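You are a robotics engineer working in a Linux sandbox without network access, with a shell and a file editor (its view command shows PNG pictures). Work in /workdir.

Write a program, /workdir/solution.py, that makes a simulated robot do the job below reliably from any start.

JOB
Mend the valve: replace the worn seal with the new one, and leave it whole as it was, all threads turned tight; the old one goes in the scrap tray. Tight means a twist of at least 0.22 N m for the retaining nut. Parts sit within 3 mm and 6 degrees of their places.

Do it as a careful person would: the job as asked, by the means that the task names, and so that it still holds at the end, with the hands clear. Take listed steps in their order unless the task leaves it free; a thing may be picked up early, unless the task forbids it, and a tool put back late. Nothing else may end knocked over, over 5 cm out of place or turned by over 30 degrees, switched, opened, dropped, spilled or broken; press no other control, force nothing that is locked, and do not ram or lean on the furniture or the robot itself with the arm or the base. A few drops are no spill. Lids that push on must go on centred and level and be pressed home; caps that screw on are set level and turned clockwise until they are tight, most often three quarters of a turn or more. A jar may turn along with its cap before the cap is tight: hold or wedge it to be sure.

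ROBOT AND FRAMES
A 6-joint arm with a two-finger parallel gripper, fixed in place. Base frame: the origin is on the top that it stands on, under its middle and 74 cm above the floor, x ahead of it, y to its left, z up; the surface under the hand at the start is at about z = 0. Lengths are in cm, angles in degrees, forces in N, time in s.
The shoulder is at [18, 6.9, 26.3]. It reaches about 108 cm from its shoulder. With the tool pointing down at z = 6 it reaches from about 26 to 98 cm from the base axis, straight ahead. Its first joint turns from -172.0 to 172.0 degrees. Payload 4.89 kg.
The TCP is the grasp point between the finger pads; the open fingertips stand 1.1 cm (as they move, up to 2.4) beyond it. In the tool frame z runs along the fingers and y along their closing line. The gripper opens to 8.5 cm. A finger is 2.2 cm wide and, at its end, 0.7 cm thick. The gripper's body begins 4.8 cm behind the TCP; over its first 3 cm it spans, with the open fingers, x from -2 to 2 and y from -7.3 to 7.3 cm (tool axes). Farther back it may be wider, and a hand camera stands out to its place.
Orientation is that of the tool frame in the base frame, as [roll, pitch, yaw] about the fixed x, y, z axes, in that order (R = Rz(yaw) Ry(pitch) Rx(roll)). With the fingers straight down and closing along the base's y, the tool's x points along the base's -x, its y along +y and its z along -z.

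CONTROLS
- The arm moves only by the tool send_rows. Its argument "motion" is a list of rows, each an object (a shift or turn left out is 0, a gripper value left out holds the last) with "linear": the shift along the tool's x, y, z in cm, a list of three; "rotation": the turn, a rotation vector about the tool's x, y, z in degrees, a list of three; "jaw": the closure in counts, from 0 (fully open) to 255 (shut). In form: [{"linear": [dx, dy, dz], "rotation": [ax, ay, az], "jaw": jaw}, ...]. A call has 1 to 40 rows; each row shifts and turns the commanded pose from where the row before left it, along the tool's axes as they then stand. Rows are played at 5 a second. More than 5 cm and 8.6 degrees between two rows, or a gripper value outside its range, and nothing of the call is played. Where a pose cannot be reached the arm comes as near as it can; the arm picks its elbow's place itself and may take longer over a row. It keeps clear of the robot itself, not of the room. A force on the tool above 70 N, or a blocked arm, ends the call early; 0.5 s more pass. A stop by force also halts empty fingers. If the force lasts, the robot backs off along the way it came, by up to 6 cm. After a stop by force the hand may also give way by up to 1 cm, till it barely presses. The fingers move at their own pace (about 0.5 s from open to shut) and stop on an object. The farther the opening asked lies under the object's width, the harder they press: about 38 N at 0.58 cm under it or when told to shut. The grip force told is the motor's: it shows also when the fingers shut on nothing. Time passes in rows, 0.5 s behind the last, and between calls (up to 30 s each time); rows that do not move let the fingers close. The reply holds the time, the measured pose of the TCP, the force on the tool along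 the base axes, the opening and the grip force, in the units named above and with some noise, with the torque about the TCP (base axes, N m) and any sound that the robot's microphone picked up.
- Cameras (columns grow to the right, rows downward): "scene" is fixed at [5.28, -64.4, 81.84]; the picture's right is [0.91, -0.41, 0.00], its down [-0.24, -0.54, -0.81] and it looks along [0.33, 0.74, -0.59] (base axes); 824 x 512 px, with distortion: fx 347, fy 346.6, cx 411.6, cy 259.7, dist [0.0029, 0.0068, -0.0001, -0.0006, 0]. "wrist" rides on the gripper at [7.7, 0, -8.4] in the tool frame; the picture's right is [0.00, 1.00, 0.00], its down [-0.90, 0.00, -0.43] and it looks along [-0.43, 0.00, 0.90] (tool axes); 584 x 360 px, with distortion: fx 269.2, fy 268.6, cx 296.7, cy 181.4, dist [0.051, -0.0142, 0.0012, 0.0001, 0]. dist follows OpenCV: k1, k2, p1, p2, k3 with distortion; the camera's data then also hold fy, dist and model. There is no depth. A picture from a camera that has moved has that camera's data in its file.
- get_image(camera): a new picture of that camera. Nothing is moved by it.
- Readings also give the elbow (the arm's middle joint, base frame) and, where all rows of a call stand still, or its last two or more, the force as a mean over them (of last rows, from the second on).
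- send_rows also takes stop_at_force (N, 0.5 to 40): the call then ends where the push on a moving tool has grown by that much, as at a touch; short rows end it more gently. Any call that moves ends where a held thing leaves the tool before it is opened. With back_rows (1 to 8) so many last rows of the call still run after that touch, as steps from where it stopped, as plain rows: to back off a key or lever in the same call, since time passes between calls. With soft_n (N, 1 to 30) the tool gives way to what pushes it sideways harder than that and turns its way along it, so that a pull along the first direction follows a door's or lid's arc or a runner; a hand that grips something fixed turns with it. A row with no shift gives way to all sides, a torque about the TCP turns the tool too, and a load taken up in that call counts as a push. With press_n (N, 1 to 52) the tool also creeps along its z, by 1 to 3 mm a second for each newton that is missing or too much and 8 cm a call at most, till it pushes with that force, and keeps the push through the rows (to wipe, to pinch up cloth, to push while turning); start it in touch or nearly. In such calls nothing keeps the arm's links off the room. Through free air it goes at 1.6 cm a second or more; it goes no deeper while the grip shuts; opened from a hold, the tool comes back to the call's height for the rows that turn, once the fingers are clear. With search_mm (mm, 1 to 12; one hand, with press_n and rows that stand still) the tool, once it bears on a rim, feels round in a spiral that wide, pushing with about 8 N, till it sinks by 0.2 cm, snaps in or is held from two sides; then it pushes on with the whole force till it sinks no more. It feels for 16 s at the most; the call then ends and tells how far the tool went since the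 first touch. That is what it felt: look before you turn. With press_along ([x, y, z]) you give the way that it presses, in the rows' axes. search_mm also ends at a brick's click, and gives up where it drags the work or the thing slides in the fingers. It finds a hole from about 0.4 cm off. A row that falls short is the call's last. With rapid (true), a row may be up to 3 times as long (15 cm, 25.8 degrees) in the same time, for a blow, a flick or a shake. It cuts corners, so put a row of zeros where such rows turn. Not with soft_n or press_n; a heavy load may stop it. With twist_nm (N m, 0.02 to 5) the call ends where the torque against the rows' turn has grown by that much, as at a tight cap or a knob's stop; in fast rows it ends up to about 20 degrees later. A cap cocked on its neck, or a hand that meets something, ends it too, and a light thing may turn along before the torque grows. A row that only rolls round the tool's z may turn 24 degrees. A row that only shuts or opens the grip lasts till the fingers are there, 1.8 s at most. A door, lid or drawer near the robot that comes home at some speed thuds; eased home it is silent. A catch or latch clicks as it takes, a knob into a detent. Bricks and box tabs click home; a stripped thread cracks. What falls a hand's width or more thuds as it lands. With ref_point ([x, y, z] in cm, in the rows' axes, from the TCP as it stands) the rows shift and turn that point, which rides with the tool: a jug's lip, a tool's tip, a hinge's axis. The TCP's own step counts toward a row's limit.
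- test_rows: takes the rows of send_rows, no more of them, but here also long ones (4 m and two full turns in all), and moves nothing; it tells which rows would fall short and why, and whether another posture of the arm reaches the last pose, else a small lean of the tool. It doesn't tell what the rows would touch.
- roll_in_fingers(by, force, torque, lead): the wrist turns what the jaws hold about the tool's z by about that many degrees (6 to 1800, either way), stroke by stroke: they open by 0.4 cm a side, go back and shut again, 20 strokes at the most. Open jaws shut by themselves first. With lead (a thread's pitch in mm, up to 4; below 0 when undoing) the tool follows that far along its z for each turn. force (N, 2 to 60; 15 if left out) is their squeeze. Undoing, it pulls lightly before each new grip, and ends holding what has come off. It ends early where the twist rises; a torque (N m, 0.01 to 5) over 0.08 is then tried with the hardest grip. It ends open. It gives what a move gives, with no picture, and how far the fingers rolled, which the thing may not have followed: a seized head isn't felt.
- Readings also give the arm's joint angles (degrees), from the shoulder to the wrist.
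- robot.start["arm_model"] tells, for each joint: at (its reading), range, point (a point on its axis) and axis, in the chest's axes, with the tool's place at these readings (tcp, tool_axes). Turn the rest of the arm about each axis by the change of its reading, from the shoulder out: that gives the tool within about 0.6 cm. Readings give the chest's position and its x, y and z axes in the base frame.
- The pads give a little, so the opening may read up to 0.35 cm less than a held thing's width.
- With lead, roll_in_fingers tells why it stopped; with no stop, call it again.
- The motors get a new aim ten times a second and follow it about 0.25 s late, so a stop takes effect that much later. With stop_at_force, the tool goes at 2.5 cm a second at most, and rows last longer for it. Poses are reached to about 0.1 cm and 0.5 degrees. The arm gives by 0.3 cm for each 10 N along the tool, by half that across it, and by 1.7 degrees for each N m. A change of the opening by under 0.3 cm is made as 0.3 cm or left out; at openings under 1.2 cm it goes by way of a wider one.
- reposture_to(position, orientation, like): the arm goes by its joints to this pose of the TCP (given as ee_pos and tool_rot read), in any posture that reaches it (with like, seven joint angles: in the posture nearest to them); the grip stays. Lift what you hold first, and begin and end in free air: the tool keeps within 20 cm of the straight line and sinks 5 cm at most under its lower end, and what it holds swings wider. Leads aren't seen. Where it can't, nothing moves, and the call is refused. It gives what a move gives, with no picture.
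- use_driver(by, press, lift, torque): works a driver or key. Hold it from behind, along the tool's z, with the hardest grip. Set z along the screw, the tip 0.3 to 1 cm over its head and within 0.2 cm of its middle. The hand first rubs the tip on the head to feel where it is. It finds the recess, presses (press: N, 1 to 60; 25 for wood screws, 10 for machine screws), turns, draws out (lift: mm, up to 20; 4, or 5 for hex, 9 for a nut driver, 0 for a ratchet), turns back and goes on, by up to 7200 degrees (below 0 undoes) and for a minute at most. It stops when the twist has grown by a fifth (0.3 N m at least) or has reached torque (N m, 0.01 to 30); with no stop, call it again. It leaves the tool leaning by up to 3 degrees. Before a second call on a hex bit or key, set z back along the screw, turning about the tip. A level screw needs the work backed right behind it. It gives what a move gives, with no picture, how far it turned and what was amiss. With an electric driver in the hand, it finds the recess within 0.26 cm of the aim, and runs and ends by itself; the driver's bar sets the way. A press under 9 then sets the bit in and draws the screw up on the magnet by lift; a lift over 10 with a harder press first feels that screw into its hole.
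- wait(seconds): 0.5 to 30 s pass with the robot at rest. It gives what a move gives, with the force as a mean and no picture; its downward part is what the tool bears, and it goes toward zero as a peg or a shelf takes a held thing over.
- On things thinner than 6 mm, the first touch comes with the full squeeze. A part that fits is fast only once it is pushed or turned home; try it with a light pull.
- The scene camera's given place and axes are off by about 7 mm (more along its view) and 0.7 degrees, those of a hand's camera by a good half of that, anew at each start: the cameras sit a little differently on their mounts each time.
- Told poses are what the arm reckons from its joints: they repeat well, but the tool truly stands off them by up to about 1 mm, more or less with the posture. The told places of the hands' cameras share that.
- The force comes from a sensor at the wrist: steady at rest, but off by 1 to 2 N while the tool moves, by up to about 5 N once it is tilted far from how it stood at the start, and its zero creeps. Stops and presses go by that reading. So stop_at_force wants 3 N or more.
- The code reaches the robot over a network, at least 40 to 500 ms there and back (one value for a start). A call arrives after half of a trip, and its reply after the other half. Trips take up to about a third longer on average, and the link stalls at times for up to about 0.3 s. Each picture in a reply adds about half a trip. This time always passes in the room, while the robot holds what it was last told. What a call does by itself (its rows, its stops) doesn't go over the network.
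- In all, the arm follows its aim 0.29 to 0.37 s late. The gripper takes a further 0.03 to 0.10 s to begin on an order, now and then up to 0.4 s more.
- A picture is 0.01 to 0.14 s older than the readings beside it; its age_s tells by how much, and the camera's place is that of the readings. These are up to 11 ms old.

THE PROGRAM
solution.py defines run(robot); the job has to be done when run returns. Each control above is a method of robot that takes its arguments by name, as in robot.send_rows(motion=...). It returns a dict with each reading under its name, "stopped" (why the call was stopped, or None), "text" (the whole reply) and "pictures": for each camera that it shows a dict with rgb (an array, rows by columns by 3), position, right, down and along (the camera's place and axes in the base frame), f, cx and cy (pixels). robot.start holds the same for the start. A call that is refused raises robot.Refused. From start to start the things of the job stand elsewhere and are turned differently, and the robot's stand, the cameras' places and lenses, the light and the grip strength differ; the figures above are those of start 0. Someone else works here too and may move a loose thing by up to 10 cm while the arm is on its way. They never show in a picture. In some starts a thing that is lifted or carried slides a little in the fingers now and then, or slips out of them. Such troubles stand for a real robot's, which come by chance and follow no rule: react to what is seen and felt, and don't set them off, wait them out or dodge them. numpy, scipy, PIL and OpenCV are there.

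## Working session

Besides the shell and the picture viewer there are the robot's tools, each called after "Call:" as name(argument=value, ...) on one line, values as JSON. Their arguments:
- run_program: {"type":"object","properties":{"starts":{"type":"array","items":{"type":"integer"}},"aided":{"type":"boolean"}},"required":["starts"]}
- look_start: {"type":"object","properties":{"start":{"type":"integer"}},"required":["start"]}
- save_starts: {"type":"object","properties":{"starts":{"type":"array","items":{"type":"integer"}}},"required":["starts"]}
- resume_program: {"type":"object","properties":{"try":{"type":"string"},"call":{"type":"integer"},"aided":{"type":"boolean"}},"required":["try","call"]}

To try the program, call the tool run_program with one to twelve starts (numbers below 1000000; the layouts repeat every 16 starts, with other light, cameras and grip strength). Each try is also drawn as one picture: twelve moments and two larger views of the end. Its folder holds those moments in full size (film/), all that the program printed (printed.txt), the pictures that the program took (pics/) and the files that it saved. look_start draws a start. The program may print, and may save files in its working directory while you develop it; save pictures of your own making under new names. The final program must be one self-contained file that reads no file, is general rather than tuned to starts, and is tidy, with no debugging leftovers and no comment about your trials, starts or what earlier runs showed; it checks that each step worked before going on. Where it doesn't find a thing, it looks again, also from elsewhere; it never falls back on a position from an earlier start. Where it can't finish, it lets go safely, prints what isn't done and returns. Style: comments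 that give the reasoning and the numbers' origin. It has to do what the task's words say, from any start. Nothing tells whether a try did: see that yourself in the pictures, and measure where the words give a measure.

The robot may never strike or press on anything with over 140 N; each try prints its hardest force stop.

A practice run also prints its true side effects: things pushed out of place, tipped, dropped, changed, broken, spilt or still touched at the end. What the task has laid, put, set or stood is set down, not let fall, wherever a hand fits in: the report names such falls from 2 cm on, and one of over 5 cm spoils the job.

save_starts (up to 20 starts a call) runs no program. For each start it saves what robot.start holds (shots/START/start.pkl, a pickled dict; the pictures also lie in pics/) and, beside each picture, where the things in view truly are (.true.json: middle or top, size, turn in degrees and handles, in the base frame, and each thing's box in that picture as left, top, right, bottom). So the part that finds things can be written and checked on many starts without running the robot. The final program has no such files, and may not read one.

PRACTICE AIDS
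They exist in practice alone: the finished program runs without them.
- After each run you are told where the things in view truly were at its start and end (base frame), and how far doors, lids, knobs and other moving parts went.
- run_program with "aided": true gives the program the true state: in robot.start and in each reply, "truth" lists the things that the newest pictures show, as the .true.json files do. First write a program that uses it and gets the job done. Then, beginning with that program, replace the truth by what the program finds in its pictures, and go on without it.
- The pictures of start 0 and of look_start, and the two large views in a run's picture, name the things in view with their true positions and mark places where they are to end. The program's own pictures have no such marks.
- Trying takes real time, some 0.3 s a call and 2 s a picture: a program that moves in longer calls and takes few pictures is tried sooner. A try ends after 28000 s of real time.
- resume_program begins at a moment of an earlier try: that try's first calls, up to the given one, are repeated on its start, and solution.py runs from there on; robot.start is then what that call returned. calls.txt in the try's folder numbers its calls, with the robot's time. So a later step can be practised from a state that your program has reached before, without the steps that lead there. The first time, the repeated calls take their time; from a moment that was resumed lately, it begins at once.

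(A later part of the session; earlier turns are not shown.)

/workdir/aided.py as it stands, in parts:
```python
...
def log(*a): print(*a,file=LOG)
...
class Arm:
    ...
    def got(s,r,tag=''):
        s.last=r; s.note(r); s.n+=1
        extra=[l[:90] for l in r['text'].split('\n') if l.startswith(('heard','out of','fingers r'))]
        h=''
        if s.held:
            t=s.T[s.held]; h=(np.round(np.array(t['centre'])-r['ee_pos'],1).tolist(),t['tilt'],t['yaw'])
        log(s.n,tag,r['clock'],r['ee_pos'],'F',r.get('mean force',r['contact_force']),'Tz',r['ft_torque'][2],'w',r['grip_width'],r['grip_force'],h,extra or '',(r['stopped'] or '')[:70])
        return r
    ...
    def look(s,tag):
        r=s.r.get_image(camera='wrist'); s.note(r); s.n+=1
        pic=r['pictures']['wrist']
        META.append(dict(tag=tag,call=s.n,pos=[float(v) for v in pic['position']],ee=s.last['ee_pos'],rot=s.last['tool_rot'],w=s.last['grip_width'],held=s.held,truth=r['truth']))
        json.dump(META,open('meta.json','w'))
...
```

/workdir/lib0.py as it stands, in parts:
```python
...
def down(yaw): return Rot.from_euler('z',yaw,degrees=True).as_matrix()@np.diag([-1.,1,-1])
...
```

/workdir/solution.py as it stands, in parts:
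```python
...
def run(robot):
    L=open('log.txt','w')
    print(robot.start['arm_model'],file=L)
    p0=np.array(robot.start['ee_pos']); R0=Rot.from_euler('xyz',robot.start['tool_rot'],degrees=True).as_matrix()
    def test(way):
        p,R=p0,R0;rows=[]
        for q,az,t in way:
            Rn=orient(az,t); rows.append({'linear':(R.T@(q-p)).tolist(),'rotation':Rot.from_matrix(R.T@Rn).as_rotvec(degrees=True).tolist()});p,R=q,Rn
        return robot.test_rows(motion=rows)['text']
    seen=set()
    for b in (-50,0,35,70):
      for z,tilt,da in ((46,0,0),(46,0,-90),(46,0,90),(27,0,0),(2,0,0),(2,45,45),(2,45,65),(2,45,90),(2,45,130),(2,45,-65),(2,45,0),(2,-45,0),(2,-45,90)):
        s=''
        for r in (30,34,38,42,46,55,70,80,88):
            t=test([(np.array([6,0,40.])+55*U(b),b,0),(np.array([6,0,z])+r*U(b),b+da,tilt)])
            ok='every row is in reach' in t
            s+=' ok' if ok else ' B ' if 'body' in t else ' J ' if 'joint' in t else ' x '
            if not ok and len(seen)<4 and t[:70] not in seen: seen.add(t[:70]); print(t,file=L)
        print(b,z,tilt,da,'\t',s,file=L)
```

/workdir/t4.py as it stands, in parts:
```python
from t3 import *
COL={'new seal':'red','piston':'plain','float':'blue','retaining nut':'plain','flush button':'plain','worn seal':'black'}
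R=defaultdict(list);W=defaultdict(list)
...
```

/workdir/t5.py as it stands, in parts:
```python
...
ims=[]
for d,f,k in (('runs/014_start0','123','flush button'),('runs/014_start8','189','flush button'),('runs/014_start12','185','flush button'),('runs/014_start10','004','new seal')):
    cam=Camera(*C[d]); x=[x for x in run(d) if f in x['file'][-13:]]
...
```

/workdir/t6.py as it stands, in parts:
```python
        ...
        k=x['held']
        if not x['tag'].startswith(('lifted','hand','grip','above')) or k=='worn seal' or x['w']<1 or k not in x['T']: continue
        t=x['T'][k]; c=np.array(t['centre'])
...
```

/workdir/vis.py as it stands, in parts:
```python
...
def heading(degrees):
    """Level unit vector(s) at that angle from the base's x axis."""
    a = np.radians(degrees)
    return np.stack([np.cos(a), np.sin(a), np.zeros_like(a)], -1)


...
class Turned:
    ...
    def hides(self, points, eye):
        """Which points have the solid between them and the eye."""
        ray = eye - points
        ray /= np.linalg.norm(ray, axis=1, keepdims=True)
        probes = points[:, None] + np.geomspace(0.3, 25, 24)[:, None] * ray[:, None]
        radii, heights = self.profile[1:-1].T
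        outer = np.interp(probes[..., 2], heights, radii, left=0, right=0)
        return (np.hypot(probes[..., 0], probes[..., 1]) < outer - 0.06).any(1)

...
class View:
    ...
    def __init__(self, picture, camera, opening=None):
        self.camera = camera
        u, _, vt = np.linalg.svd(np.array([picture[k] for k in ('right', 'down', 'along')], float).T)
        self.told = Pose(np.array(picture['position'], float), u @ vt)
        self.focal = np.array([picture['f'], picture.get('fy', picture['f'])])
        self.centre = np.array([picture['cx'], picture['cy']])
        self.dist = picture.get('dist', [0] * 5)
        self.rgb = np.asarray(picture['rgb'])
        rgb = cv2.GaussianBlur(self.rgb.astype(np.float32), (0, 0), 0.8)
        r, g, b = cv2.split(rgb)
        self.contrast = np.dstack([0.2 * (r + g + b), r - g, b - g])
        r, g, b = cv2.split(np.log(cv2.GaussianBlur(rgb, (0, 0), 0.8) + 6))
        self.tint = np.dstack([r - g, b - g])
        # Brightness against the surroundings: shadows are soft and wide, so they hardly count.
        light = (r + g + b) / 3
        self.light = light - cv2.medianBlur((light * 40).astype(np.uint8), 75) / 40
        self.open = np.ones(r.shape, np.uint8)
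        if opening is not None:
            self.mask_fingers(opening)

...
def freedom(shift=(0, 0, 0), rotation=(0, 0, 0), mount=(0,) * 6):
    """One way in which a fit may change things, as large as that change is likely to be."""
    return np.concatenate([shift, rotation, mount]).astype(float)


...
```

View /workdir/v/a.png

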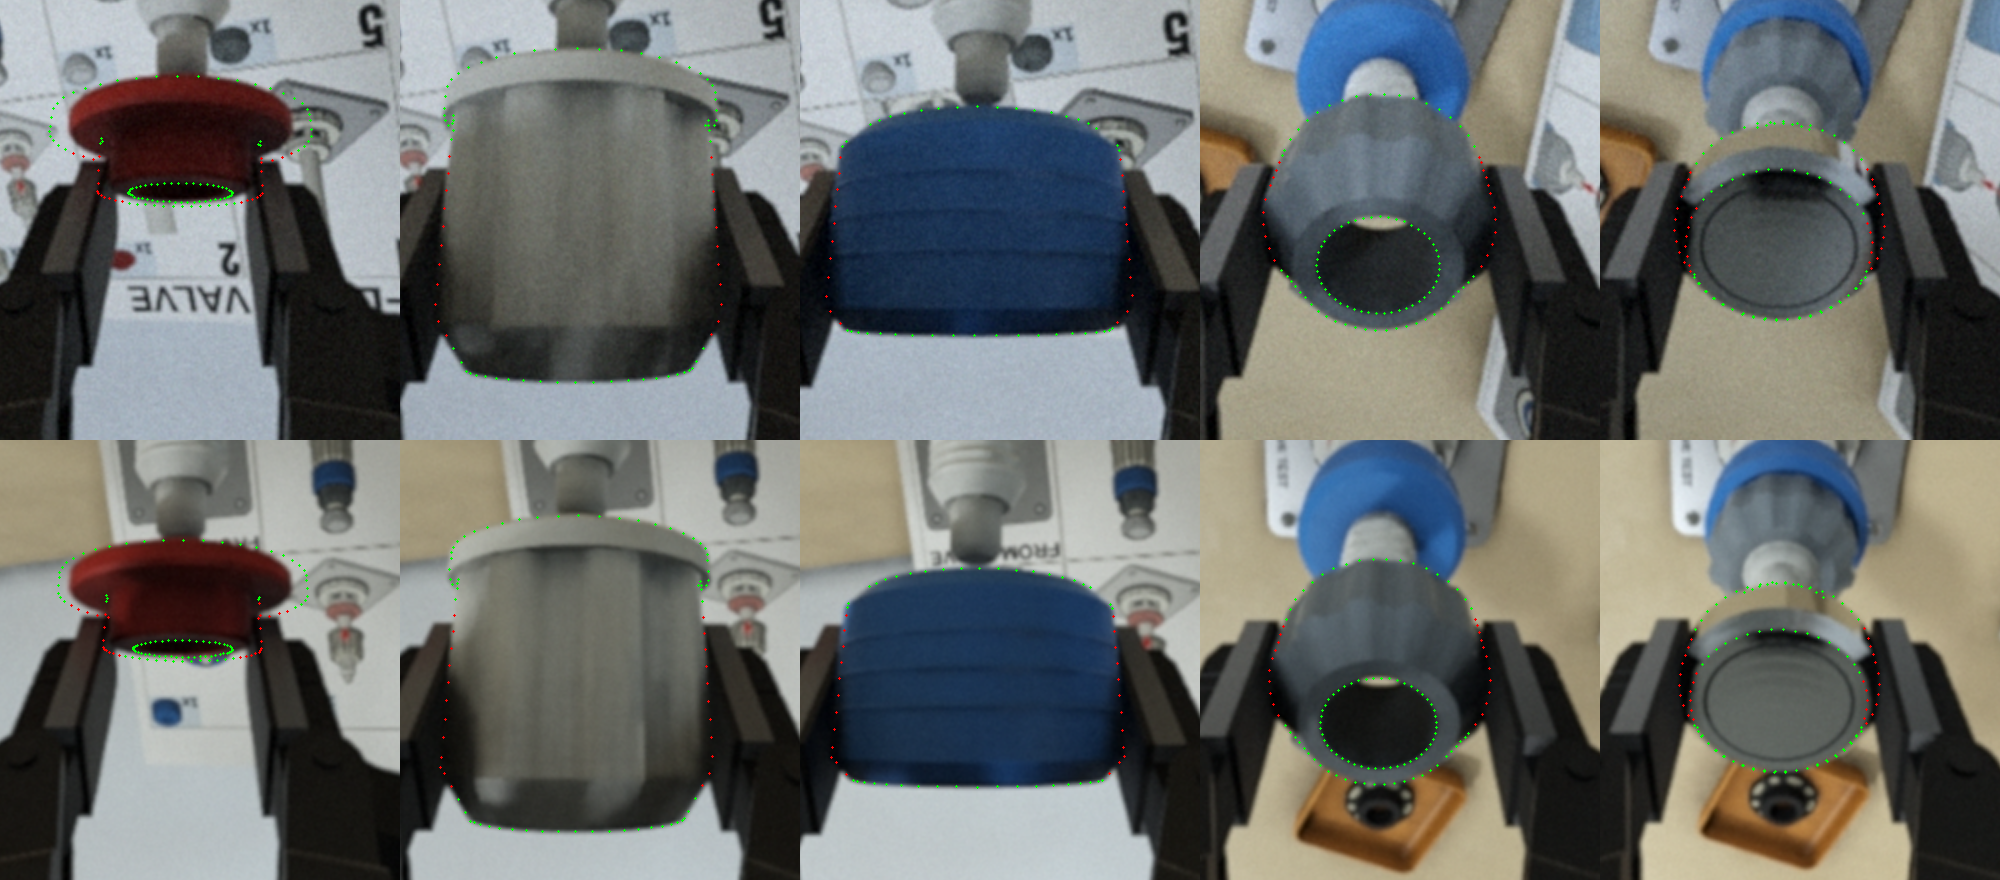

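```bash
cd /workdir; cat > main.py <<'E'
"""Replaces the worn seal of a flush valve.

The valve is a stem on a bolted plate. From below it carries the seal, the piston, the float, the retaining nut
and the flush button. The robot takes these off from the top, parks them on bare table, lays the worn seal in the
scrap tray and builds the valve up again on the new seal.

All things are found by laying their outlines on the edges in the wrist camera's pictures. Lengths are in cm,
angles in degrees, forces in N; the table is at z = 0.
"""
from dataclasses import dataclass

import cv2
import numpy as np
from scipy.ndimage import map_coordinates
from scipy.spatial.transform import Rotation


class Mishap(Exception):
    """A step went wrong in a way that a fresh attempt may mend."""


class GiveUp(Exception):
    """The job cannot go on."""


# ---------------------------------------------------------------- geometry

UP = np.array([0.0, 0.0, 1.0])


def heading(degrees):
    """Level unit vector(s) at that angle from the base's x axis."""
    a = np.radians(degrees)
    return np.stack([np.cos(a), np.sin(a), np.zeros_like(a)], -1)


def azimuth(vector):
    return np.degrees(np.arctan2(vector[1], vector[0]))


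def wrap(degrees):
    return (degrees + 180) % 360 - 180


def level(points):
    return np.asarray(points, float) * [1, 1, 0]


def apart(a, b):
    """Level distance."""
    return np.linalg.norm(level(a - b), axis=-1)


def circle(radius, z, count=16):
    return radius * heading(np.arange(count) * 360.0 / count) + z * UP


def grid(middle, half, step):
    """Points of a level square, as a list."""
    line = np.arange(-half, half + step / 2, step)
    x, y = np.meshgrid(line, line)
    return level(middle) + np.stack([x.ravel(), y.ravel(), np.zeros(x.size)], -1)


def turn(vector):
    """Rotation matrix of a rotation vector."""
    return Rotation.from_rotvec(vector, degrees=True).as_matrix()


def tool_axes(yaw, tilt):
    """The fingers close level, and point down but for a tilt toward `yaw`; the camera is on the side behind."""
    return turn(yaw * UP) @ np.diag([-1.0, 1.0, -1.0]) @ turn([0, -tilt, 0])


@dataclass
class Pose:
    """A frame: its origin and its axes as columns. A part's origin is the middle of its foot."""
    origin: np.ndarray
    axes: np.ndarray

    def outward(self, points):
        return self.origin + points @ self.axes.T

    def inward(self, points):
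        return (points - self.origin) @ np.linalg.inv(self.axes).T

    def carries(self, other):
        return Pose(self.outward(other.origin), self.axes @ other.axes)

    def sees(self, other):
        return Pose(self.inward(other.origin), np.linalg.inv(self.axes) @ other.axes)


def upright(origin, yaw=0.0):
    return Pose(np.array(origin, float), turn(yaw * UP))


# ---------------------------------------------------------------- shapes

class Turned:
    """A solid of revolution. Its profile lists (radius, height) from the bore at its foot outward, up and in."""

    def __init__(self, *profile):
        self.profile = np.array(profile, float)
        self.radius, self.height = self.profile.max(0)

    def radius_at(self, z):
        radii, heights = self.profile[1:-1].T
        return np.interp(z, heights, radii, left=0, right=0)

    def wall_points(self):
        """Points in the wall: seen from any side, they fall inside the outline."""
        return np.vstack([circle(0.5 * (self.radius_at(z) + 1.2), z, 12) for z in np.array([0.2, 0.6, 0.9]) * self.height])

    def hides(self, points, eye):
        """Which points have the solid between them and the eye."""
        rays = eye - points
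        rays /= np.linalg.norm(rays, axis=1, keepdims=True)
        probes = points[:, None] + np.geomspace(0.3, 25, 24)[:, None] * rays[:, None]
        return (np.hypot(probes[..., 0], probes[..., 1]) < self.radius_at(probes[..., 2]) - 0.06).any(1)

    def edges(self, eye):
        """Points and tangents of the outline as the eye sees it, and of the rims of the bore."""
        angles = np.arange(0, 360, 7.5)
        out, along = heading(angles), heading(angles + 90)
        corners = self.profile
        faces = np.roll(corners, -1, 0) - corners
        normals = faces[:, ::-1] * [1, -1]
        facing = normals[:, :1] * (out @ eye - corners[:, :1]) + normals[:, 1:] * (eye[2] - corners[:, 1:]) > 0
        points, tangents = [], []
        for i, (r, z) in enumerate(corners):
            # A rim is outline where one of its two faces is turned to the eye and the other away.
            seen = facing[0] if i == 0 else facing[i - 1] if i == len(corners) - 1 else facing[i] != facing[i - 1]
            points.append((r * out + z * UP)[seen])
            tangents.append(along[seen])
            # A wall is outline where its normal is square to the line of sight.
            if faces[i, 1] > 0.35:
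                cosine = (r - normals[i, 1] * (eye[2] - z) / normals[i, 0]) / max(np.hypot(*eye[:2]), 1e-6)
                for side in (-1, 1) if abs(cosine) < 1 else ():
                    limb = heading(azimuth(eye) + side * np.degrees(np.arccos(cosine)))
                    wall = faces[i, 0] * limb + faces[i, 1] * UP
                    count = int(np.ceil(np.linalg.norm(wall) / 0.35))
                    points.append(r * limb + z * UP + (np.arange(count)[:, None] + 0.5) / count * wall)
                    tangents.append(np.tile(wall, (count, 1)))
        points, tangents = np.vstack(points), np.vstack(tangents)
        seen = ~self.hides(points, eye)
        return points[seen], tangents[seen]


class Square:
    """The straight stretches of a level square rim, and the solid that stands in its middle, if any."""

    def __init__(self, half, z, core=None):
        self.core = core
        stretch = np.linspace(-0.75, 0.75, 16)[:, None] * half
        sides = (0, 90, 180, 270)
        self.points = np.vstack([half * heading(side) + stretch * heading(side + 90) + z * UP for side in sides])
        self.tangents = np.repeat([heading(side + 90) for side in sides], len(stretch), 0)

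    def edges(self, eye):
        if self.core is None:
            return self.points, self.tangents
        seen = ~self.core.hides(self.points, eye)
        points, tangents = self.core.edges(eye)
        return np.vstack([self.points[seen], points]), np.vstack([self.tangents[seen], tangents])


@dataclass(eq=False)
class Part:
    name: str
    shape: Turned
    colour: str
    seat: float    # height of its foot in the whole valve
    width: float   # where the fingers take it
    tilt: float    # of the hand that takes it
    rise: float    # of the TCP over its foot
    back: float    # of the TCP behind its axis
    support: float = 0.62   # the least share of its outline that has to show

    def grasp(self, foot, yaw):
        """The TCP's place for taking the part where it stands upright."""
        return foot + self.rise * UP - self.back * heading(yaw)


# The sizes are the parts' own, measured in pictures. Button and nut sit at the top of the stem and are taken from
# above. The others are taken with the hand tilted by 45 degrees and a little behind the axis: so the stem passes
# the gripper's body by 1.3 cm, and the camera stays off the table. A seal is taken by its hub, above the flange.
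SEAL = Turned((1.12, 0), (2.85, 0.03), (2.86, 0.42), (1.77, 0.42), (1.77, 1.6), (1.12, 1.6))
WORN_SEAL = Part('worn seal', SEAL, 'black', 5.0, 3.6, 45, 3.0, 0.83, 0.5)
NEW_SEAL = Part('new seal', SEAL, 'red', 5.0, 3.6, 45, 3.0, 0.83, 0.55)
PISTON = Part('piston', Turned((1.14, 0), (2.9, 0), (2.9, 0.5), (2.72, 0.5), (2.7, 4.3), (2.1, 5.2), (1.14, 5.2)),
              'plain', 6.6, 5.4, 45, 3.4, 0.4)
FLOAT = Part('float', Turned((1.14, 0), (2.6, 0), (2.9, 0.3), (2.9, 3.2), (2.5, 3.6), (1.14, 3.6)),
             'blue', 11.8, 5.8, 45, 2.4, 0.4)
NUT = Part('retaining nut', Turned((1.15, 0), (2.38, 0), (2.4, 1.5), (1.6, 2.66), (1.15, 2.66)),
           'plain', 15.4, 4.8, 0, 2.5, 0)
BUTTON = Part('flush button', Turned((0.6, 0), (1.6, 0), (1.9, 0.9), (2.17, 1.05), (2.2, 2.0), (1.9, 2.5), (1.88, 2.5)),
              'plain', 18.8, 4.4, 0, 2.9, 0, 0.52)

# The whole valve over its plate: gasket, seat and piston, float, nut, stem, button.
STACK = Turned((0.1, 0.8), (4.36, 0.8), (4.36, 0.9), (2.7, 0.9), (2.7, 11.85), (2.9, 12.2), (2.9, 15.0), (2.4, 15.4),
               (2.4, 17.1), (1.6, 18.15), (1.1, 18.15), (1.1, 18.8), (1.6, 18.8), (1.9, 19.7), (2.2, 20.0),
               (2.2, 20.9), (1.87, 21.3), (1.85, 21.3))
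VALVE = Square(7.02, 0.68, STACK)
TRAY = Square(5.5, 2.2)
TRAY_FLOOR = 0.4
STEM_TOP = 20.05    # the end of the pin that takes the button
THREAD_TOP = 18.0   # from here up the stem narrows to that pin, which leads a bore on from 0.5 cm off

# ---------------------------------------------------------------- pictures

# `red` and `blue` are the logarithms of R/G and B/G less those of the table, which takes out the camera's colour
# cast and all shading; `light` is the logarithm of the brightness over that of the surroundings. In (red, blue),
# grey things are near (-0.1, 0.2), the float (-0.6, 0.55), the new seal (0.8, 0) and the tray (0.27, -0.45).
COLOURS = {
    'table': lambda red, blue, light: (np.hypot(red, blue) < 0.09) & (light > -0.7),
    'grey': lambda red, blue, light: (blue - 0.5 * red > 0.12) & (blue - red < 0.6) & (red < 0.1),
    'blue': lambda red, blue, light: (blue - red > 0.7) & (red < -0.25),
    'red': lambda red, blue, light: (red > 0.4) & (blue > -0.25),
    'orange': lambda red, blue, light: (red > 0.12) & (blue < -0.18),
    'black': lambda red, blue, light: (light < -0.5) & (np.hypot(red, blue) < 0.4),
    # White, grey or chrome, which mirrors whatever is over it: anything but table or a strong colour.
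    'plain': lambda red, blue, light: ((np.hypot(red, blue) > 0.09) | (abs(light) > 0.35)) & (abs(blue - red) < 0.6),
}

# The wrist camera in the tool's frame, as the robot's description gives it.
WRIST_CAMERA = Pose(np.array([7.7, 0, -8.4]), np.array([[0, 1, 0], [-0.904, 0, -0.427], [-0.427, 0, 0.904]]).T)


def finger_reach(opening):
    """How far the fingertips stand beyond the TCP: they swing forward as they close."""
    return np.interp(opening, [0, 3.6, 5.8, 8.5], [2.4, 2.27, 1.9, 1.1])


class Camera:
    """What is learnt about a camera: how it sits off its told pose (cm, degrees), and the table's tint in it."""

    def __init__(self):
        self.mount = np.zeros(6)
        self.tint = np.array([0.06, -0.19])


class View:
    """One picture. Given the gripper's opening, it is the wrist camera's, and the fingers are masked out."""

    def __init__(self, picture, camera, opening=None):
        self.camera = camera
        u, _, vt = np.linalg.svd(np.array([picture[key] for key in ('right', 'down', 'along')], float).T)
        self.told = Pose(np.array(picture['position'], float), u @ vt)
        self.focal = np.array([picture['f'], picture.get('fy', picture['f'])])
        self.centre = np.array([picture['cx'], picture['cy']])
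        self.dist = picture.get('dist', [0] * 5)

        rgb = cv2.GaussianBlur(np.asarray(picture['rgb'], np.float32), (0, 0), 0.8)
        r, g, b = cv2.split(rgb)
        # Brightness counts less than colour, so that shadows make weak edges.
        self.contrast = np.dstack([0.2 * (r + g + b), r - g, b - g])
        r, g, b = cv2.split(np.log(cv2.GaussianBlur(rgb, (0, 0), 0.8) + 6))
        self.tint = np.dstack([r - g, b - g])
        light = (r + g + b) / 3
        self.light = light - cv2.medianBlur((light * 40).astype(np.uint8), 75) / np.float32(40)
        self.unmasked = np.ones(light.shape, np.uint8)
        if opening is not None:
            self.mask_fingers(opening)

    def mask_fingers(self, opening):
        tip, half = finger_reach(opening), opening / 2
        pad = [(x, half + y, z) for x in (-1.25, 1.25) for y in (-0.15, 1.0) for z in (tip + 0.2, tip - 4)]
        link = [(x, half + y, z) for x in (-2, 2) for y, z in ((0.4, tip - 3.5), (1.8, tip - 2), (-0.5, -5), (5, -5.5))]
        for corners in (pad, link):
            for side in (1, -1):
                pixels, _ = self.project(self.told.outward(WRIST_CAMERA.inward(np.array(corners) * [1, side, 1])))
                cv2.fillConvexPoly(self.unmasked, cv2.convexHull(pixels.round().astype(np.int32)), 0)

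    def eye(self, mount=None):
        mount = self.camera.mount if mount is None else mount
        return self.told.carries(Pose(mount[:3], turn(mount[3:])))

    def project(self, points, mount=None):
        """The points' pixels (OpenCV's lens model), and which of them are in sight."""
        own = self.eye(mount).inward(points)
        x, y = (np.clip(own[..., k] / np.maximum(own[..., 2], 0.1), -1.6, 1.6) for k in (0, 1))
        k1, k2, p1, p2, k3 = self.dist
        rr = x * x + y * y
        scale = 1 + rr * (k1 + rr * (k2 + rr * k3))
        pixels = self.centre + self.focal * np.stack([x * scale + 2 * p1 * x * y + p2 * (rr + 2 * x * x),
                                                      y * scale + 2 * p2 * x * y + p1 * (rr + 2 * y * y)], -1)
        inside = (own[..., 2] > 1) & (pixels > 3).all(-1) & (pixels < np.array(self.light.shape[::-1]) - 4).all(-1)
        return pixels, inside & (self.pick(self.unmasked, pixels) > 0)

    @staticmethod
    def pick(image, pixels):
        columns = np.clip(pixels[..., 0].round().astype(int), 0, image.shape[1] - 1)
        rows = np.clip(pixels[..., 1].round().astype(int), 0, image.shape[0] - 1)
        return image[rows, columns]

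    def shows(self, colour, points, table=None):
        """Which points show the colour, and which are in sight at all."""
        pixels, seen = self.project(points)
        tint = self.pick(self.tint, pixels) - (self.camera.tint if table is None else table)
        return COLOURS[colour](tint[..., 0], tint[..., 1], self.pick(self.light, pixels)) & seen, seen

    def share(self, colour, points, table=None):
        """The share of each set of points that shows the colour; less, if much of the set is out of sight."""
        matches, seen = self.shows(colour, points, table)
        return matches.sum(-1) / np.maximum(seen.sum(-1), 0.6 * seen.shape[-1])

    def tint_at(self, points):
        return np.median(self.pick(self.tint, self.project(points)[0]), axis=-2)

    def outline(self, shape, pose):
        """The shape's edge points in its own frame, their pixels, the normals there, and which are in sight."""
        points, tangents = shape.edges(pose.inward(self.eye().origin))
        pixels, seen = self.project(pose.outward(points))
        along = self.project(pose.outward(points + 0.01 * tangents))[0] - pixels
        along /= np.maximum(np.linalg.norm(along, axis=1, keepdims=True), 1e-9)
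        return points, pixels, along[:, ::-1] * [1, -1], seen

    def best_shift(self, shape, pose, shifts):
        """Of the shifts of the pose, the one with the sharpest outline: that sharpness (0 to 1) and the new pose."""
        points, _, normals, _ = self.outline(shape, pose)
        pixels, seen = self.project(pose.outward(points) + shifts[:, None])
        change = self.pick(self.contrast, pixels + 1.5 * normals) - self.pick(self.contrast, pixels - 1.5 * normals)
        sharp = np.minimum(np.linalg.norm(change, axis=-1) / 20, 1) * seen
        sharp = sharp.sum(1) / np.maximum(seen.sum(1), 0.6 * len(points))
        return sharp.max(), Pose(pose.origin + shifts[sharp.argmax()], pose.axes)

    def find_edges(self, pixels, normals, reach):
        """Looks across each expected edge, `reach` pixels to either side, for a sharp and near change of colour.

        Returns its strength (0 for none, up to 1) and its pixel. Grain makes changes of up to 4 levels.
        """
        steps = np.arange(-reach - 1.5, reach + 1.51, 0.5)
        line = pixels[:, None] + steps[:, None] * normals[:, None]
        band = line[:, :, None] + np.array([[-1], [0], [1]]) * (normals[:, ::-1] * [1, -1])[:, None, None]
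        colours = np.stack([map_coordinates(channel, [band[..., 1], band[..., 0]], order=1, mode='nearest').mean(2)
                            for channel in np.moveaxis(self.contrast, -1, 0)], -1)
        change = np.linalg.norm(colours[:, 4:] - colours[:, :-4], axis=-1)
        before, here, after, steps = change[:, :-2], change[:, 1:-1], change[:, 2:], steps[3:-3]
        peak = (here > before) & (here >= after) & (here > 4) & (self.pick(self.unmasked, line[:, 3:-3]) > 0)
        merit = peak * np.minimum(here, 30) * np.exp(-0.7 * (steps / reach) ** 2)
        best = np.arange(len(pixels)), merit.argmax(1)
        before, here, after = before[best], here[best], after[best]
        offsets = steps[best[1]] + 0.25 * (after - before) / np.maximum(2 * here - before - after, 1e-6)
        return peak[best] * np.minimum(here / 15, 1), pixels + offsets[:, None] * normals


def freedom(shift=(0, 0, 0), rotation=(0, 0, 0), mount=(0,) * 6):
    """One way in which a fit may change things, as large as that change is likely to be."""
    return np.concatenate([shift, rotation, mount]).astype(float)


SLIDE = [freedom(shift=(1, 0, 0)), freedom(shift=(0, 1, 0))]
SWIVEL = [freedom(rotation=10 * UP)]
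MOUNT = [freedom(mount=0.3 * unit) for unit in np.eye(6)]   # about 0.3 cm and 0.3 degrees, by the description


def fit(views, shape, start, freedoms, reaches, pivot=0.0):
    """Lays the shape's outline on the edges in the views, in rounds of shrinking reach (pixels).

    The shape turns about the point at height `pivot` on its axis. With MOUNT among the freedoms, the camera's mount
    is corrected too. Returns the support, the share of the outline that lies on a clear edge, and the pose.
    """
    camera, freedoms = views[0].camera, np.array(freedoms)
    first_mount, amounts = camera.mount, np.zeros(len(freedoms))

    def state(amounts):
        change = amounts @ freedoms
        axes = turn(change[3:6]) @ start.axes
        return Pose(start.origin + change[:3] + pivot * (start.axes - axes)[:, 2], axes), first_mount + change[6:]

    def misses(amounts, matches):
        pose, mount = state(amounts)
        return np.concatenate([((view.project(pose.outward(points), mount)[0] - pixels) * normals).sum(1)
                               for view, points, pixels, normals in matches])

    for reach in reaches:
        pose, camera.mount = state(amounts)
        matches, strengths, in_sight = [], [], 0
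        for view in views:
            points, pixels, normals, seen = view.outline(shape, pose)
            strength, pixels = view.find_edges(pixels, normals, reach)
            found = seen & (strength > 0)
            matches.append((view, points[found], pixels[found], normals[found]))
            strengths.append(strength[found])
            in_sight += seen.sum()
        miss = misses(amounts, matches)
        slopes = np.stack([misses(amounts + 0.01 * unit, matches) - miss for unit in np.eye(len(amounts))], 1) / 0.01
        step = np.zeros(len(amounts))
        for _ in range(6):
            # Cauchy weights keep stray edges out; neighbouring points err alike, so four of them count as one.
            weighted = 0.25 * slopes.T / (1 + ((miss + slopes @ step) / max(0.6, reach / 4)) ** 2)
            step = -np.linalg.solve(weighted @ slopes + np.eye(len(amounts)), weighted @ miss + amounts)
        amounts = amounts + step
    pose, camera.mount = state(amounts)
    return np.concatenate(strengths) @ np.exp(-0.5 * misses(amounts, matches) ** 2) / max(in_sight, 30), pose


def best_of(results):
    return max(results, key=lambda result: result[0], default=(0, None))


def peaks(places, scores, count, floor, spacing):
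    """The best scores over the floor with their places, no two of them closer than the spacing."""
    scores, found = np.array(scores, float), []
    while len(found) < count and len(scores) and scores.max() > floor:
        found.append((scores.max(), places[scores.argmax()]))
        scores[apart(places, found[-1][1]) < spacing] = -np.inf
    return found


def blobs(view, colour, places, inner, outer, count):
    """Places where the inner points show the colour and the outer ones do not."""
    places = places[view.shows(colour, places + inner[0])[0] | view.shows(colour, places + inner[len(inner) // 2])[0]]
    scores = view.share(colour, places[:, None] + inner) - view.share(colour, places[:, None] + outer)
    return [place for _, place in peaks(places, scores, count, 0.15, 0.7 * np.hypot(*outer[0, :2]))]


ROUND_PLATE = circle(11, 0, 24)   # just outside the corners of the valve's plate


def valve_guesses(view, middle, half):
    """Places where a blue ring stands over a grey plate on evenly tinted ground, with their scores."""
    places = grid(middle, half, 0.7)
    blue = view.share('blue', places[:, None] + circle(2.6, FLOAT.seat + 2.4, 12))
    places, blue = places[blue > 0.2, None], blue[blue > 0.2]
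    if not len(places):
        return []
    table = view.tint_at(places + ROUND_PLATE)[:, None]
    scores = blue * view.share('grey', places + circle(6, 0.7), table) * view.share('table', places + ROUND_PLATE, table)
    return peaks(places[:, 0], scores, 3, 0.1, 6)


def fit_square(view, shape, place):
    return best_of(fit([view], shape, upright(place, yaw), SLIDE + SWIVEL, (10, 6, 4, 2)) for yaw in range(0, 90, 15))


def spot_tray(view, middle, half):
    """The middle of the scrap tray, or None. The leaflet's prints and wooden things have no such rim."""
    inner = np.vstack([circle(2.5, 1), circle(4.5, 1)])
    support, pose = best_of(fit_square(view, TRAY, place)
                            for place in blobs(view, 'orange', grid(middle, half, 0.7), inner, circle(9, 1), 2))
    if support > 0.45 and view.share('orange', pose.origin + circle(4.3, 1)) > 0.6:
        return pose.origin
    return None


def spot_part(view, part, places):
    """The support and pose of the best match for the part at the places on the table."""
    shape, results = part.shape, []
    inner = np.vstack([circle(1.6, 0.7 * shape.height, 12), circle(2.2, 0.6 * shape.height, 12)])
    for place in blobs(view, part.colour, places, inner, circle(4.5, 0.5 * shape.height), 6):
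        _, start = view.best_shift(shape, upright(place), grid(0 * UP, 1.4, 0.2))
        support, pose = fit([view], shape, start, SLIDE, (4, 2.5, 2))
        if view.share(part.colour, pose.outward(shape.wall_points())) > 0.55:
            results.append((support, pose))
    return best_of(results)


# ---------------------------------------------------------------- the arm

TRAVEL_HEIGHT = 28   # the fingers, and what they hold, pass 3 cm over the whole valve
SHUT = 0.0           # an opening that gives the hardest grip
REST = {'linear': [0, 0, 0]}


class Arm:
    """Moves in terms of the TCP's place, the hand's yaw and its tilt, always from the pose last measured."""

    def __init__(self, robot):
        self.robot = robot
        self.reply = robot.start
        self.first_joint = level(robot.start['arm_model']['point'][0])
        self.camera = Camera()

    @property
    def tool(self):
        axes = Rotation.from_euler('xyz', self.reply['tool_rot'], degrees=True).as_matrix()
        return Pose(np.array(self.reply['ee_pos'], float), axes)

    @property
    def at(self):
        return self.tool.origin

    @property
    def yaw(self):
        # The last joint turns less than half a turn either way from the arm's own bearing.
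        bearing = self.bearing(self.at)
        return bearing + wrap(azimuth(self.tool.axes[:, 1]) - 90 - bearing)

    @property
    def tilt(self):
        along = self.tool.axes[:, 2]
        return np.degrees(np.arctan2(along @ heading(self.yaw), -along[2]))

    @property
    def opening(self):
        return self.reply['grip_width']

    @property
    def force(self):
        """The upward force on the tool."""
        return self.reply.get('mean force', self.reply['contact_force'])[2]

    def bearing(self, place):
        return azimuth(place - self.first_joint)

    def radius(self, place):
        return apart(place, self.first_joint)

    def polar(self, radius, bearing, z):
        return self.first_joint + radius * heading(bearing) + z * UP

    def rows(self, way, step, angle):
        """Rows through the (place, yaw, tilt) of the way. They swing round the first joint, clear of the robot."""
        pose, rows = self.tool, []
        last = np.array([self.radius(self.at), self.bearing(self.at), self.at[2], self.yaw, self.tilt])
        for place, yaw, tilt in way:
            goal = np.array([self.radius(place), self.bearing(place), place[2], yaw, tilt])
            change = goal - last
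            length = np.linalg.norm([change[0], np.radians(change[1]) * max(goal[0], last[0]), change[2]])
            count = int(max(length / step, np.hypot(*change[3:]) / angle)) + 1
            for k in range(1, count + 1):
                between = last + change * k / count
                ahead = Pose(self.polar(*between[:3]), tool_axes(*between[3:]))
                row = pose.sees(ahead)
                rows.append({'linear': row.origin.tolist(),
                             'rotation': Rotation.from_matrix(row.axes).as_rotvec(degrees=True).tolist()})
                pose = ahead
            last = goal
        return rows

    def can_reach(self, way):
        return 'every row is in reach' in self.robot.test_rows(motion=self.rows(way, 12, 30)[:40])['text']

    def play(self, rows, **stops):
        """Returns whether a force or a twist ended the rows early."""
        for first in range(0, len(rows), 40):
            self.reply = self.robot.send_rows(motion=rows[first:first + 40], **stops)
            if 'left the tool' in (self.reply['stopped'] or ''):
                raise Mishap('it slipped out of the fingers')
            if self.reply['stopped']:
                return True
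        return False

    def follow(self, way, step=3.0, **stops):
        """Goes along a way that should be free, and comes to rest for a sharp picture."""
        if self.play(self.rows(way, step, 7) + [REST], **stops):
            raise Mishap('the hand met something')
        if np.linalg.norm(self.at - way[-1][0]) > 0.6:
            raise Mishap('the arm fell short')

    def go(self, place, step=3.0, **stops):
        self.follow([(place, self.yaw, self.tilt)], step, **stops)

    def way_to(self, place, yaw, tilt, wide=False):
        """Up, across and down. The wide way turns the hand far enough out for the wrist to clear the upper arm."""
        way = [(level(self.at) + max(self.at[2], TRAVEL_HEIGHT) * UP, self.yaw, self.tilt),
               (level(place) + max(place[2], TRAVEL_HEIGHT) * UP, yaw, tilt), (place, yaw, tilt)]
        if wide:
            far = self.polar(60, self.bearing(place), TRAVEL_HEIGHT + 8)
            way[1:1] = [(far, self.yaw + self.bearing(place) - self.bearing(self.at), self.tilt), (far, yaw, tilt)]
        return way

    def reachable_way(self, place, yaw, tilt):
        ways = (self.way_to(place, yaw, tilt, wide) for wide in (False, True))
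        return next((way for way in ways if self.can_reach(way)), None)

    def travel(self, place, yaw, tilt):
        way = self.reachable_way(place, yaw, tilt)
        if way is None:
            raise Mishap('the arm cannot get there')
        self.follow(way)

    def shift(self, rise, step, **stops):
        """Straight up or down from the commanded pose, in touch or not. Returns whether a force stopped it."""
        count = int(abs(rise) / step) + 1
        return self.play([{'linear': (self.tool.axes.T @ UP * rise / count).tolist()}] * count + [REST] * 2, **stops)

    def jaws(self, opening):
        """The opening falls evenly from 8.52 cm at count 0 to nothing at 255."""
        self.play([{'jaw': int(np.clip(round(255 * (1 - opening / 8.52)), 0, 255))}, REST, REST])

    def roll(self, **how):
        self.reply = self.robot.roll_in_fingers(**how)
        return self.reply['stopped'] or ''

    def look(self):
        return View(self.robot.get_image(camera='wrist')['pictures']['wrist'], self.camera, self.opening)

    def balls(self, place, yaw, tilt, opening):
        """Fingers, gripper, camera and wrist as balls: their middles and radii."""
        half = opening / 2
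        fingers = [(0, half + 0.4, finger_reach(opening) - 0.8, 1.1), (0, half + 0.7, -1.5, 1.2),
                   (0, half + 1.8, -4, 1.7), (0, 4.5, -6.3, 2.6)]
        balls = np.array(fingers + [(x, -y, z, r) for x, y, z, r in fingers] + [
            (0, 0, -8, 3.5), (0, 0, -13, 4.2), (0, 0, -18, 4.2), (0, 0, -24.2, 5),
            (8.2, 0, -9.7, 1.9), (5, 0, -11, 2), (-4, 0, -10, 2.2)])
        tool = Pose(place, tool_axes(yaw, tilt))
        # By the arm's model the wrist is 24.2 cm behind the TCP and 13.4 cm left of the first joint's plane; the
        # next joint lies 10 cm nearer the base, square to the tool, and the forearm ends 12.7 cm right of that.
        wrist = tool.outward(-24.2 * UP)
        left = heading(self.bearing(wrist) + 90 - np.degrees(np.arcsin(min(13.4 / self.radius(wrist), 1))))
        link = np.cross(left, tool.axes[:, 2])
        joint = wrist + 10 * link / max(np.linalg.norm(link), 1e-6)
        return np.vstack([tool.outward(balls[:, :3]), joint, joint - 12.7 * left]), np.append(balls[:, 3], [5, 5])


# ---------------------------------------------------------------- the table

class Table:
    """What is known of the work place."""

    def __init__(self, valve, views):
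        self.valve = valve
        self.views = list(views)
        self.tray = None
        self.loose = {}   # the pose in which each part off the valve was last seen or left

    def empty(self, points):
        """A point is in free air, or on bare table, if any of the first views shows table through it."""
        return np.any([view.shows('table', points)[0] for view in self.views], 0)

    def posts(self, without):
        """The known things as upright cylinders: place, radius, height."""
        posts = [(pose.origin, part.shape.radius, part.shape.height)
                 for part, pose in self.loose.items() if part is not without]
        if without is not VALVE:
            posts += [(self.valve, 8.5, 1.0), (self.valve, 4.4, 3.0), (self.valve, 2.9, STACK.height)]
        if without is not TRAY and self.tray is not None:
            posts.append((self.tray, 7.0, 2.2))
        return posts

    def crowding(self, middles, radii, without):
        """How far the balls cut into a 2 cm margin round the known things, and into space not seen to be empty."""
        cost = 0.0
        for place, radius, height in self.posts(without):
            beside, above = apart(middles, place) - radius, middles[:, 2] - height
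            gaps = np.hypot(beside.clip(0), above.clip(0)) + np.maximum(beside, above).clip(None, 0) - radii
            cost += ((2 - gaps).clip(0) ** 2).sum()
        probes = middles[:, None] + (radii[:, None, None] + 1) * np.vstack([circle(1, 0, 8), circle(0.7, -0.7, 4)])
        return cost + 4 * (~self.empty(np.maximum(probes, [-np.inf, -np.inf, 0.3]))).mean(1).sum()

    def take_in(self, view, parts, half):
        """Looks for the tray and the parts round their last places. Returns the parts seen.

        The parts that are hardest to mistake are matched first, and keep the others off their places.
        """
        tray = spot_tray(view, self.valve if self.tray is None else self.tray, 50 if self.tray is None else half)
        self.tray = self.tray if tray is None else tray
        seen = []
        for part in (NEW_SEAL, FLOAT, PISTON, NUT, BUTTON, WORN_SEAL):
            if part not in parts:
                continue
            places = grid(self.loose[part].origin, half, 0.4) if part in self.loose else grid(self.valve, 50, 0.5)
            keep = apart(places, self.valve) > 6
            for other in seen:
                keep &= apart(places, self.loose[other].origin) > 3.5
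            support, pose = spot_part(view, part, places[keep])
            if support > part.support and self.on_table(pose.origin, view):
                self.loose[part] = pose
                seen.append(part)
        return seen

    def on_table(self, place, view):
        """Rules out the prints on the leaflet, the floor, and the valve's own top."""
        behind_valve = STACK.hides((place + UP - self.valve)[None], view.eye().origin - self.valve)[0]
        return not behind_valve and self.empty(place + circle(4.5, 0)).mean() > 0.35


# ---------------------------------------------------------------- the job

ATTEMPTS = 6
TIGHT = 0.45   # N m: twice what the job asks for, which leaves room for the sensor's drift


class Job:
    def __init__(self, robot):
        self.robot = robot
        self.arm = Arm(robot)
        self.table = None
        self.on_stem = {WORN_SEAL, PISTON, FLOAT, NUT, BUTTON}
        self.missing = set()   # parts that got away, and may be on the stem or on the table
        self.held = None       # the pose of the held part in the tool's frame

    def steps(self):
        yield 'find the valve', self.survey
        for part in (BUTTON, NUT, FLOAT, PISTON):
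            yield f'take off the {part.name}', lambda part=part: self.bring(part, self.park)
        yield 'lay the worn seal in the scrap tray', lambda: self.bring(WORN_SEAL, self.scrap)
        for part in (NEW_SEAL, PISTON, FLOAT, NUT):
            yield f'put on the {part.name}', lambda part=part: self.bring(part, self.put_on)
        yield 'tighten the retaining nut', self.tighten_nut
        yield 'put on the flush button', lambda: self.bring(BUTTON, self.put_on)

    # ---- looking

    def find_valve(self):
        """Returns the valve's pose and the view that showed it."""
        arm, pictures = self.arm, self.robot.start['pictures']
        first = [View(pictures['scene'], Camera()), View(pictures['wrist'], arm.camera, arm.opening)]
        guesses = sorted((guess for view in first for guess in valve_guesses(view, arm.first_joint, 90)),
                         key=lambda guess: -guess[0])
        sweep = [arm.polar(60, bearing, 0) for bearing in (0, -40, 40, -80, 80)]
        for place in [place for _, place in guesses if 30 < arm.radius(place) < 90] + sweep:
            # A valve at the edge of a picture is looked at once more, from straight in front.
            for _ in range(2):
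                view = self.look_from(arm.polar(max(arm.radius(place) - 12, 44), arm.bearing(place), 46), 0)
                found = valve_guesses(view, place, 40) if view else []
                if not found:
                    break
                place = found[0][1]
                support, pose = fit_square(view, VALVE, place)
                if support > 0.5:
                    return pose, view
        raise GiveUp('the valve is nowhere to be seen')

    def look_from(self, place, turned):
        """A view with the fingers down and the hand turned from the arm's bearing, or None if out of reach."""
        way = self.arm.reachable_way(place, self.arm.bearing(place) + turned, 0)
        if way is None:
            return None
        self.arm.follow(way, 4)
        return self.arm.look()

    def survey(self):
        """Finds the valve's axis, and with it how the wrist camera sits, from views all round and at all heights."""
        arm = self.arm
        arm.jaws(8.5)
        pose, view = self.find_valve()
        arm.camera.tint = view.tint_at(pose.origin + ROUND_PLATE)
        out = heading(arm.bearing(pose.origin))
        views = [view] + [self.look_from(pose.origin + ahead * out + z * UP, turned) for ahead, z, turned in
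                          ((14, 44, 90), (0, 46, -90), (0, 31, -110), (-2, 38, 0), (0, 28, 120), (-2, 28, 0))]
        views = [view for view in views if view]
        _, pose = fit(views, VALVE, pose, SLIDE + SWIVEL + MOUNT, (10, 6, 4))

        scene = View(self.robot.get_image(camera='scene')['pictures']['scene'], Camera())
        scene.camera.tint = scene.tint_at(pose.origin + ROUND_PLATE)
        self.table = Table(pose.origin, views + [scene])
        support, pose = fit(views + [self.side_view()], VALVE, pose, SLIDE + SWIVEL + MOUNT, (5, 3, 2, 2))
        if support < 0.5:
            raise GiveUp('the views of the valve do not agree')
        self.table.valve = pose.origin
        for view in views[:3]:
            self.table.take_in(view, [NEW_SEAL], 12)

    def side_view(self):
        """Looks at the middle of the stem from 29 cm, which shows all of it, and from low enough to tell heights."""
        def lookout(yaw):
            sight = WRIST_CAMERA.outward(29 * UP)
            return self.table.valve + 11 * UP - tool_axes(yaw, 30) @ sight
        yaw = self.choose_yaw(lookout, 30, 8.5, VALVE)
        self.arm.travel(lookout(yaw), yaw, 30)
        self.arm.jaws(8.5)
        return self.arm.look()

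    def height_on_stem(self, part):
        """The height of the part's foot on the stem, or None if it is not seen there."""
        view, results = self.side_view(), []
        for z in np.arange(part.seat, STEM_TOP + 0.5, 1.0):
            _, start = view.best_shift(part.shape, upright(self.table.valve + z * UP), np.outer(np.arange(-5, 6) / 10, UP))
            support, pose = fit([view], part.shape, start, [freedom(shift=0.3 * UP)], (3, 2))
            if view.share(part.colour, pose.outward(part.shape.wall_points())) > 0.5:
                results.append((support, pose))
        support, pose = best_of(results)
        return pose.origin[2] if support > 0.4 else None

    def lookouts(self, place):
        """Views of the place from above; then from other sides, and from higher up over the table round it."""
        arm, valve = self.arm, self.table.valve
        for middle, z, turned in [(place, 30, 60), (place, 30, -60), (place, 44, 0)] + [
                (valve + 25 * heading(arm.bearing(valve) + side), 44, 0) for side in (0, -60, -120, 60, 120)]:
            # The camera looks ahead: its picture's middle is a fifth of the height before the TCP.
            view = self.look_from(middle - 0.2 * z * heading(arm.bearing(middle) + turned) + z * UP, turned)
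            if view:
                yield view

    def locate(self, part):
        """The part's pose on the table and the view that shows it. Anything loose may have been moved."""
        table = self.table
        self.arm.jaws(8.5)
        for count, view in enumerate(self.lookouts(table.loose[part].origin if part in table.loose else table.valve)):
            parts = {part, *table.loose} - ({WORN_SEAL} - {part})
            if part in table.take_in(view, parts, 14 if count < 2 else 45):
                return table.loose[part], view
        raise GiveUp(f'the {part.name} is nowhere to be seen')

    def check_hold(self, part, view):
        """Sees whether the part is still in the fingers, and follows it if it has slid or turned in them."""
        arm, shape = self.arm, part.shape
        if arm.opening < 1.2:
            raise Mishap('the fingers are empty')
        if part is WORN_SEAL:
            return
        tool = arm.tool
        across, closing, along = tool.axes.T
        start = tool.carries(self.held)
        # Rubber gives along the closing line.
        squash = np.eye(3) - np.outer(closing, closing) * (1 - min(arm.opening / part.width + 0.02, 1))

        def in_fingers(pose, shift, angle, reaches):
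            freedoms = [freedom(shift=shift * across), freedom(shift=shift * along), freedom(shift=0.08 * closing),
                        freedom(rotation=angle * closing), freedom(rotation=np.cross(closing, UP))]
            support, pose = fit([view], shape, Pose(pose.origin, squash @ pose.axes), freedoms, reaches, shape.height / 2)
            return support, Pose(pose.origin, np.linalg.inv(squash) @ pose.axes)

        unmoved, _ = in_fingers(start, 0.06, 0.7, (4, 3, 2.5))
        shifts = grid(0 * UP, 1.5, 0.1)[:, :2] @ np.array([across, along])
        starts = []
        for angle in range(-30, 31, 5):
            axes = turn(angle * closing) @ start.axes
            leaning = Pose(start.outward(shape.height / 2 * UP) - shape.height / 2 * axes[:, 2], squash @ axes)
            sharpness, leaning = view.best_shift(shape, leaning, shifts)
            starts.append((sharpness, Pose(leaning.origin, axes)))
        starts = [start] + [pose for _, pose in sorted(starts, key=lambda result: -result[0])[:3]]
        support, pose = best_of(in_fingers(pose, 0.4, 5, (5, 3, 2.5)) for pose in starts)
        if part.colour != 'plain' and view.share(part.colour, pose.outward(shape.wall_points())) < 0.3:
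            raise Mishap('the fingers are empty')
        if support > max(unmoved + 0.15, 0.5):
            self.held = tool.sees(pose)

    # ---- planning

    def choose_yaw(self, tcp, tilt, opening, without):
        """The reachable yaw at which the hand has most room; `tcp` gives the TCP's place for a yaw.

        A tilted hand is best turned 65 degrees from the arm's bearing, where the wrist is clear of the robot.
        """
        arm = self.arm
        bearing = arm.bearing(tcp(0))

        def cost(yaw):
            awkward = ((yaw - bearing - (65 if tilt > 10 else 0)) / 70) ** 2
            return awkward + self.table.crowding(*arm.balls(tcp(yaw), yaw, tilt, opening), without)

        for yaw in sorted(bearing + np.arange(-135, 136, 10), key=cost):
            if arm.reachable_way(tcp(yaw), yaw, tilt):
                return yaw
        raise Mishap('the arm cannot get there')

    def choose_parking(self, part):
        """A bare spot near the valve, with room for the hand and well away from all else."""
        arm, table = self.arm, self.table
        places = grid(table.valve, 36, 2.0)
        # Nearer than 36 cm to the first joint the wrist cannot point the fingers down at the table.
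        places = places[(apart(places, table.valve) > 15) & (arm.radius(places) > 36) & (arm.radius(places) < 78)]
        places = places[table.empty(places[:, None] + np.vstack([circle(r, 0) for r in (2, 4.5, 7)])).all(1)]
        if not len(places):
            raise GiveUp('there is no room to set parts down')
        costs = 0.3 * apart(places, table.valve) + 20 * (1 - table.empty(places[:, None] + circle(12, 0)).mean(1))
        for other, pose in table.loose.items():
            # The camera needs 15 cm of clear table behind the new seal when that is picked up.
            room = 0 if other is part else 20 if other is NEW_SEAL else 13
            costs += 0.5 * (room - apart(places, pose.origin)).clip(0) ** 2
        if table.tray is not None:
            costs += 0.5 * (19 - apart(places, table.tray)).clip(0) ** 2

        def total(k):
            yaw = arm.bearing(places[k]) + (65 if part.tilt else 0)
            return costs[k] + table.crowding(*arm.balls(part.grasp(places[k], yaw), yaw, part.tilt, 8), part)

        return places[min(np.argsort(costs)[:60], key=total)]

    def upright_tilt(self):
        """The tilt of the hand at which the held part stands upright."""
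        x, _, z = self.held.axes[:, 2]
        return np.degrees(np.arctan2(-x, -z))

    def tcp_for(self, foot, yaw):
        """The TCP's place when the held part stands upright with its foot there."""
        return foot - tool_axes(yaw, self.upright_tilt()) @ self.held.origin

    def foot_height(self):
        return self.arm.tool.outward(self.held.origin)[2]

    # ---- taking

    def bring(self, part, deliver):
        """Takes the part from wherever it is and delivers it, starting afresh after a mishap."""
        for _ in range(ATTEMPTS):
            try:
                self.take(part)
                deliver(part)
                return
            except Mishap as mishap:
                print(f'{part.name}: {mishap}; trying again')
                self.make_safe(part)
        raise GiveUp(f'the {part.name} failed {ATTEMPTS} times')

    def make_safe(self, part):
        """Ends with an empty hand at travel height. A part that is still held is set down on the table."""
        arm = self.arm
        if self.held is not None:
            try:
                arm.shift(max(TRAVEL_HEIGHT - arm.at[2], 0), 1.0, stop_at_force=40)
                self.check_hold(part, arm.look())
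                self.park(part)
            except Mishap:
                self.held = None
                self.missing.add(part)
        arm.jaws(max(arm.opening, min(part.width + 2, 8.5)))
        arm.shift(max(TRAVEL_HEIGHT - arm.at[2], 0), 2.0)

    def take(self, part):
        height = part.seat if part in self.on_stem else None
        if part in self.missing:
            height = self.height_on_stem(part)
            self.missing.discard(part)
        if height is None:
            self.on_stem.discard(part)
            self.take_from_table(part)
        else:
            self.take_from_stem(part, height)

    def grip(self, part, pose, firmly=True):
        """Shuts the fingers on the part. A light grip squeezes a seal by 0.5 cm, which leaves its bore open."""
        arm = self.arm
        arm.jaws(SHUT if firmly else part.width - 0.5)
        # The pads give by up to 0.35 cm; a seal off the stem is squashed to 2.2 cm.
        if not (2.0 if part.shape is SEAL else part.width - 0.45) < arm.opening < part.width + 0.3:
            raise Mishap('the fingers did not find it')
        self.held = arm.tool.sees(pose)
        self.held.origin[1] = 0   # the fingers centre it on their closing line

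    def take_from_stem(self, part, height):
        arm, foot = self.arm, self.table.valve + height * UP
        opening = part.width + 2
        yaw = self.choose_yaw(lambda yaw: part.grasp(foot, yaw), part.tilt, opening, VALVE)
        grasp = part.grasp(foot, yaw)
        # The tilted hand comes down 5 cm behind the stem and then moves in.
        arm.travel(grasp + 3 * UP - 5 * heading(yaw) if part.tilt else level(grasp) + 25.5 * UP, yaw, part.tilt)
        arm.jaws(opening)
        self.missing.add(part)
        arm.go(grasp, 1.0, stop_at_force=8)
        self.grip(part, upright(foot), firmly=part is not NEW_SEAL or height < THREAD_TOP - 1.5)
        if part is NUT:
            self.unscrew_nut()
        # The button pops off and a seal drags along the whole stem; the others come freely.
        if arm.shift(STEM_TOP + 1 - self.foot_height(), 0.5, stop_at_force=40 if part.shape is SEAL or part is BUTTON else 15):
            arm.jaws(opening)
            self.held = None
            raise Mishap('it sticks on the stem')
        self.on_stem.discard(part)
        self.missing.discard(part)
        self.check_hold(part, arm.look())

    def unscrew_nut(self):
        """The right-hand thread has a pitch of 2 mm and about seven turns; a call does some two of them."""
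        arm, held, force = self.arm, self.held, 30
        self.held = None
        for _ in range(8):
            ending = arm.roll(by=-1800, force=force, lead=-2)
            if 'come off' in ending:
                self.held = Pose(held.origin * UP, held.axes)
                return
            if ending:
                force = 60
        raise Mishap('it does not come off its thread')

    def take_from_table(self, part):
        arm, opening = self.arm, part.width + 2
        pose, view = self.locate(part)
        yaw = self.choose_yaw(lambda yaw: part.grasp(pose.origin, yaw), part.tilt, opening, part)
        # A second look from 7 cm over the grasp shows whether it is still there.
        arm.travel(part.grasp(pose.origin, yaw) + 7 * UP - (3 * heading(yaw) if part.tilt else 0), yaw, part.tilt)
        close = arm.look()
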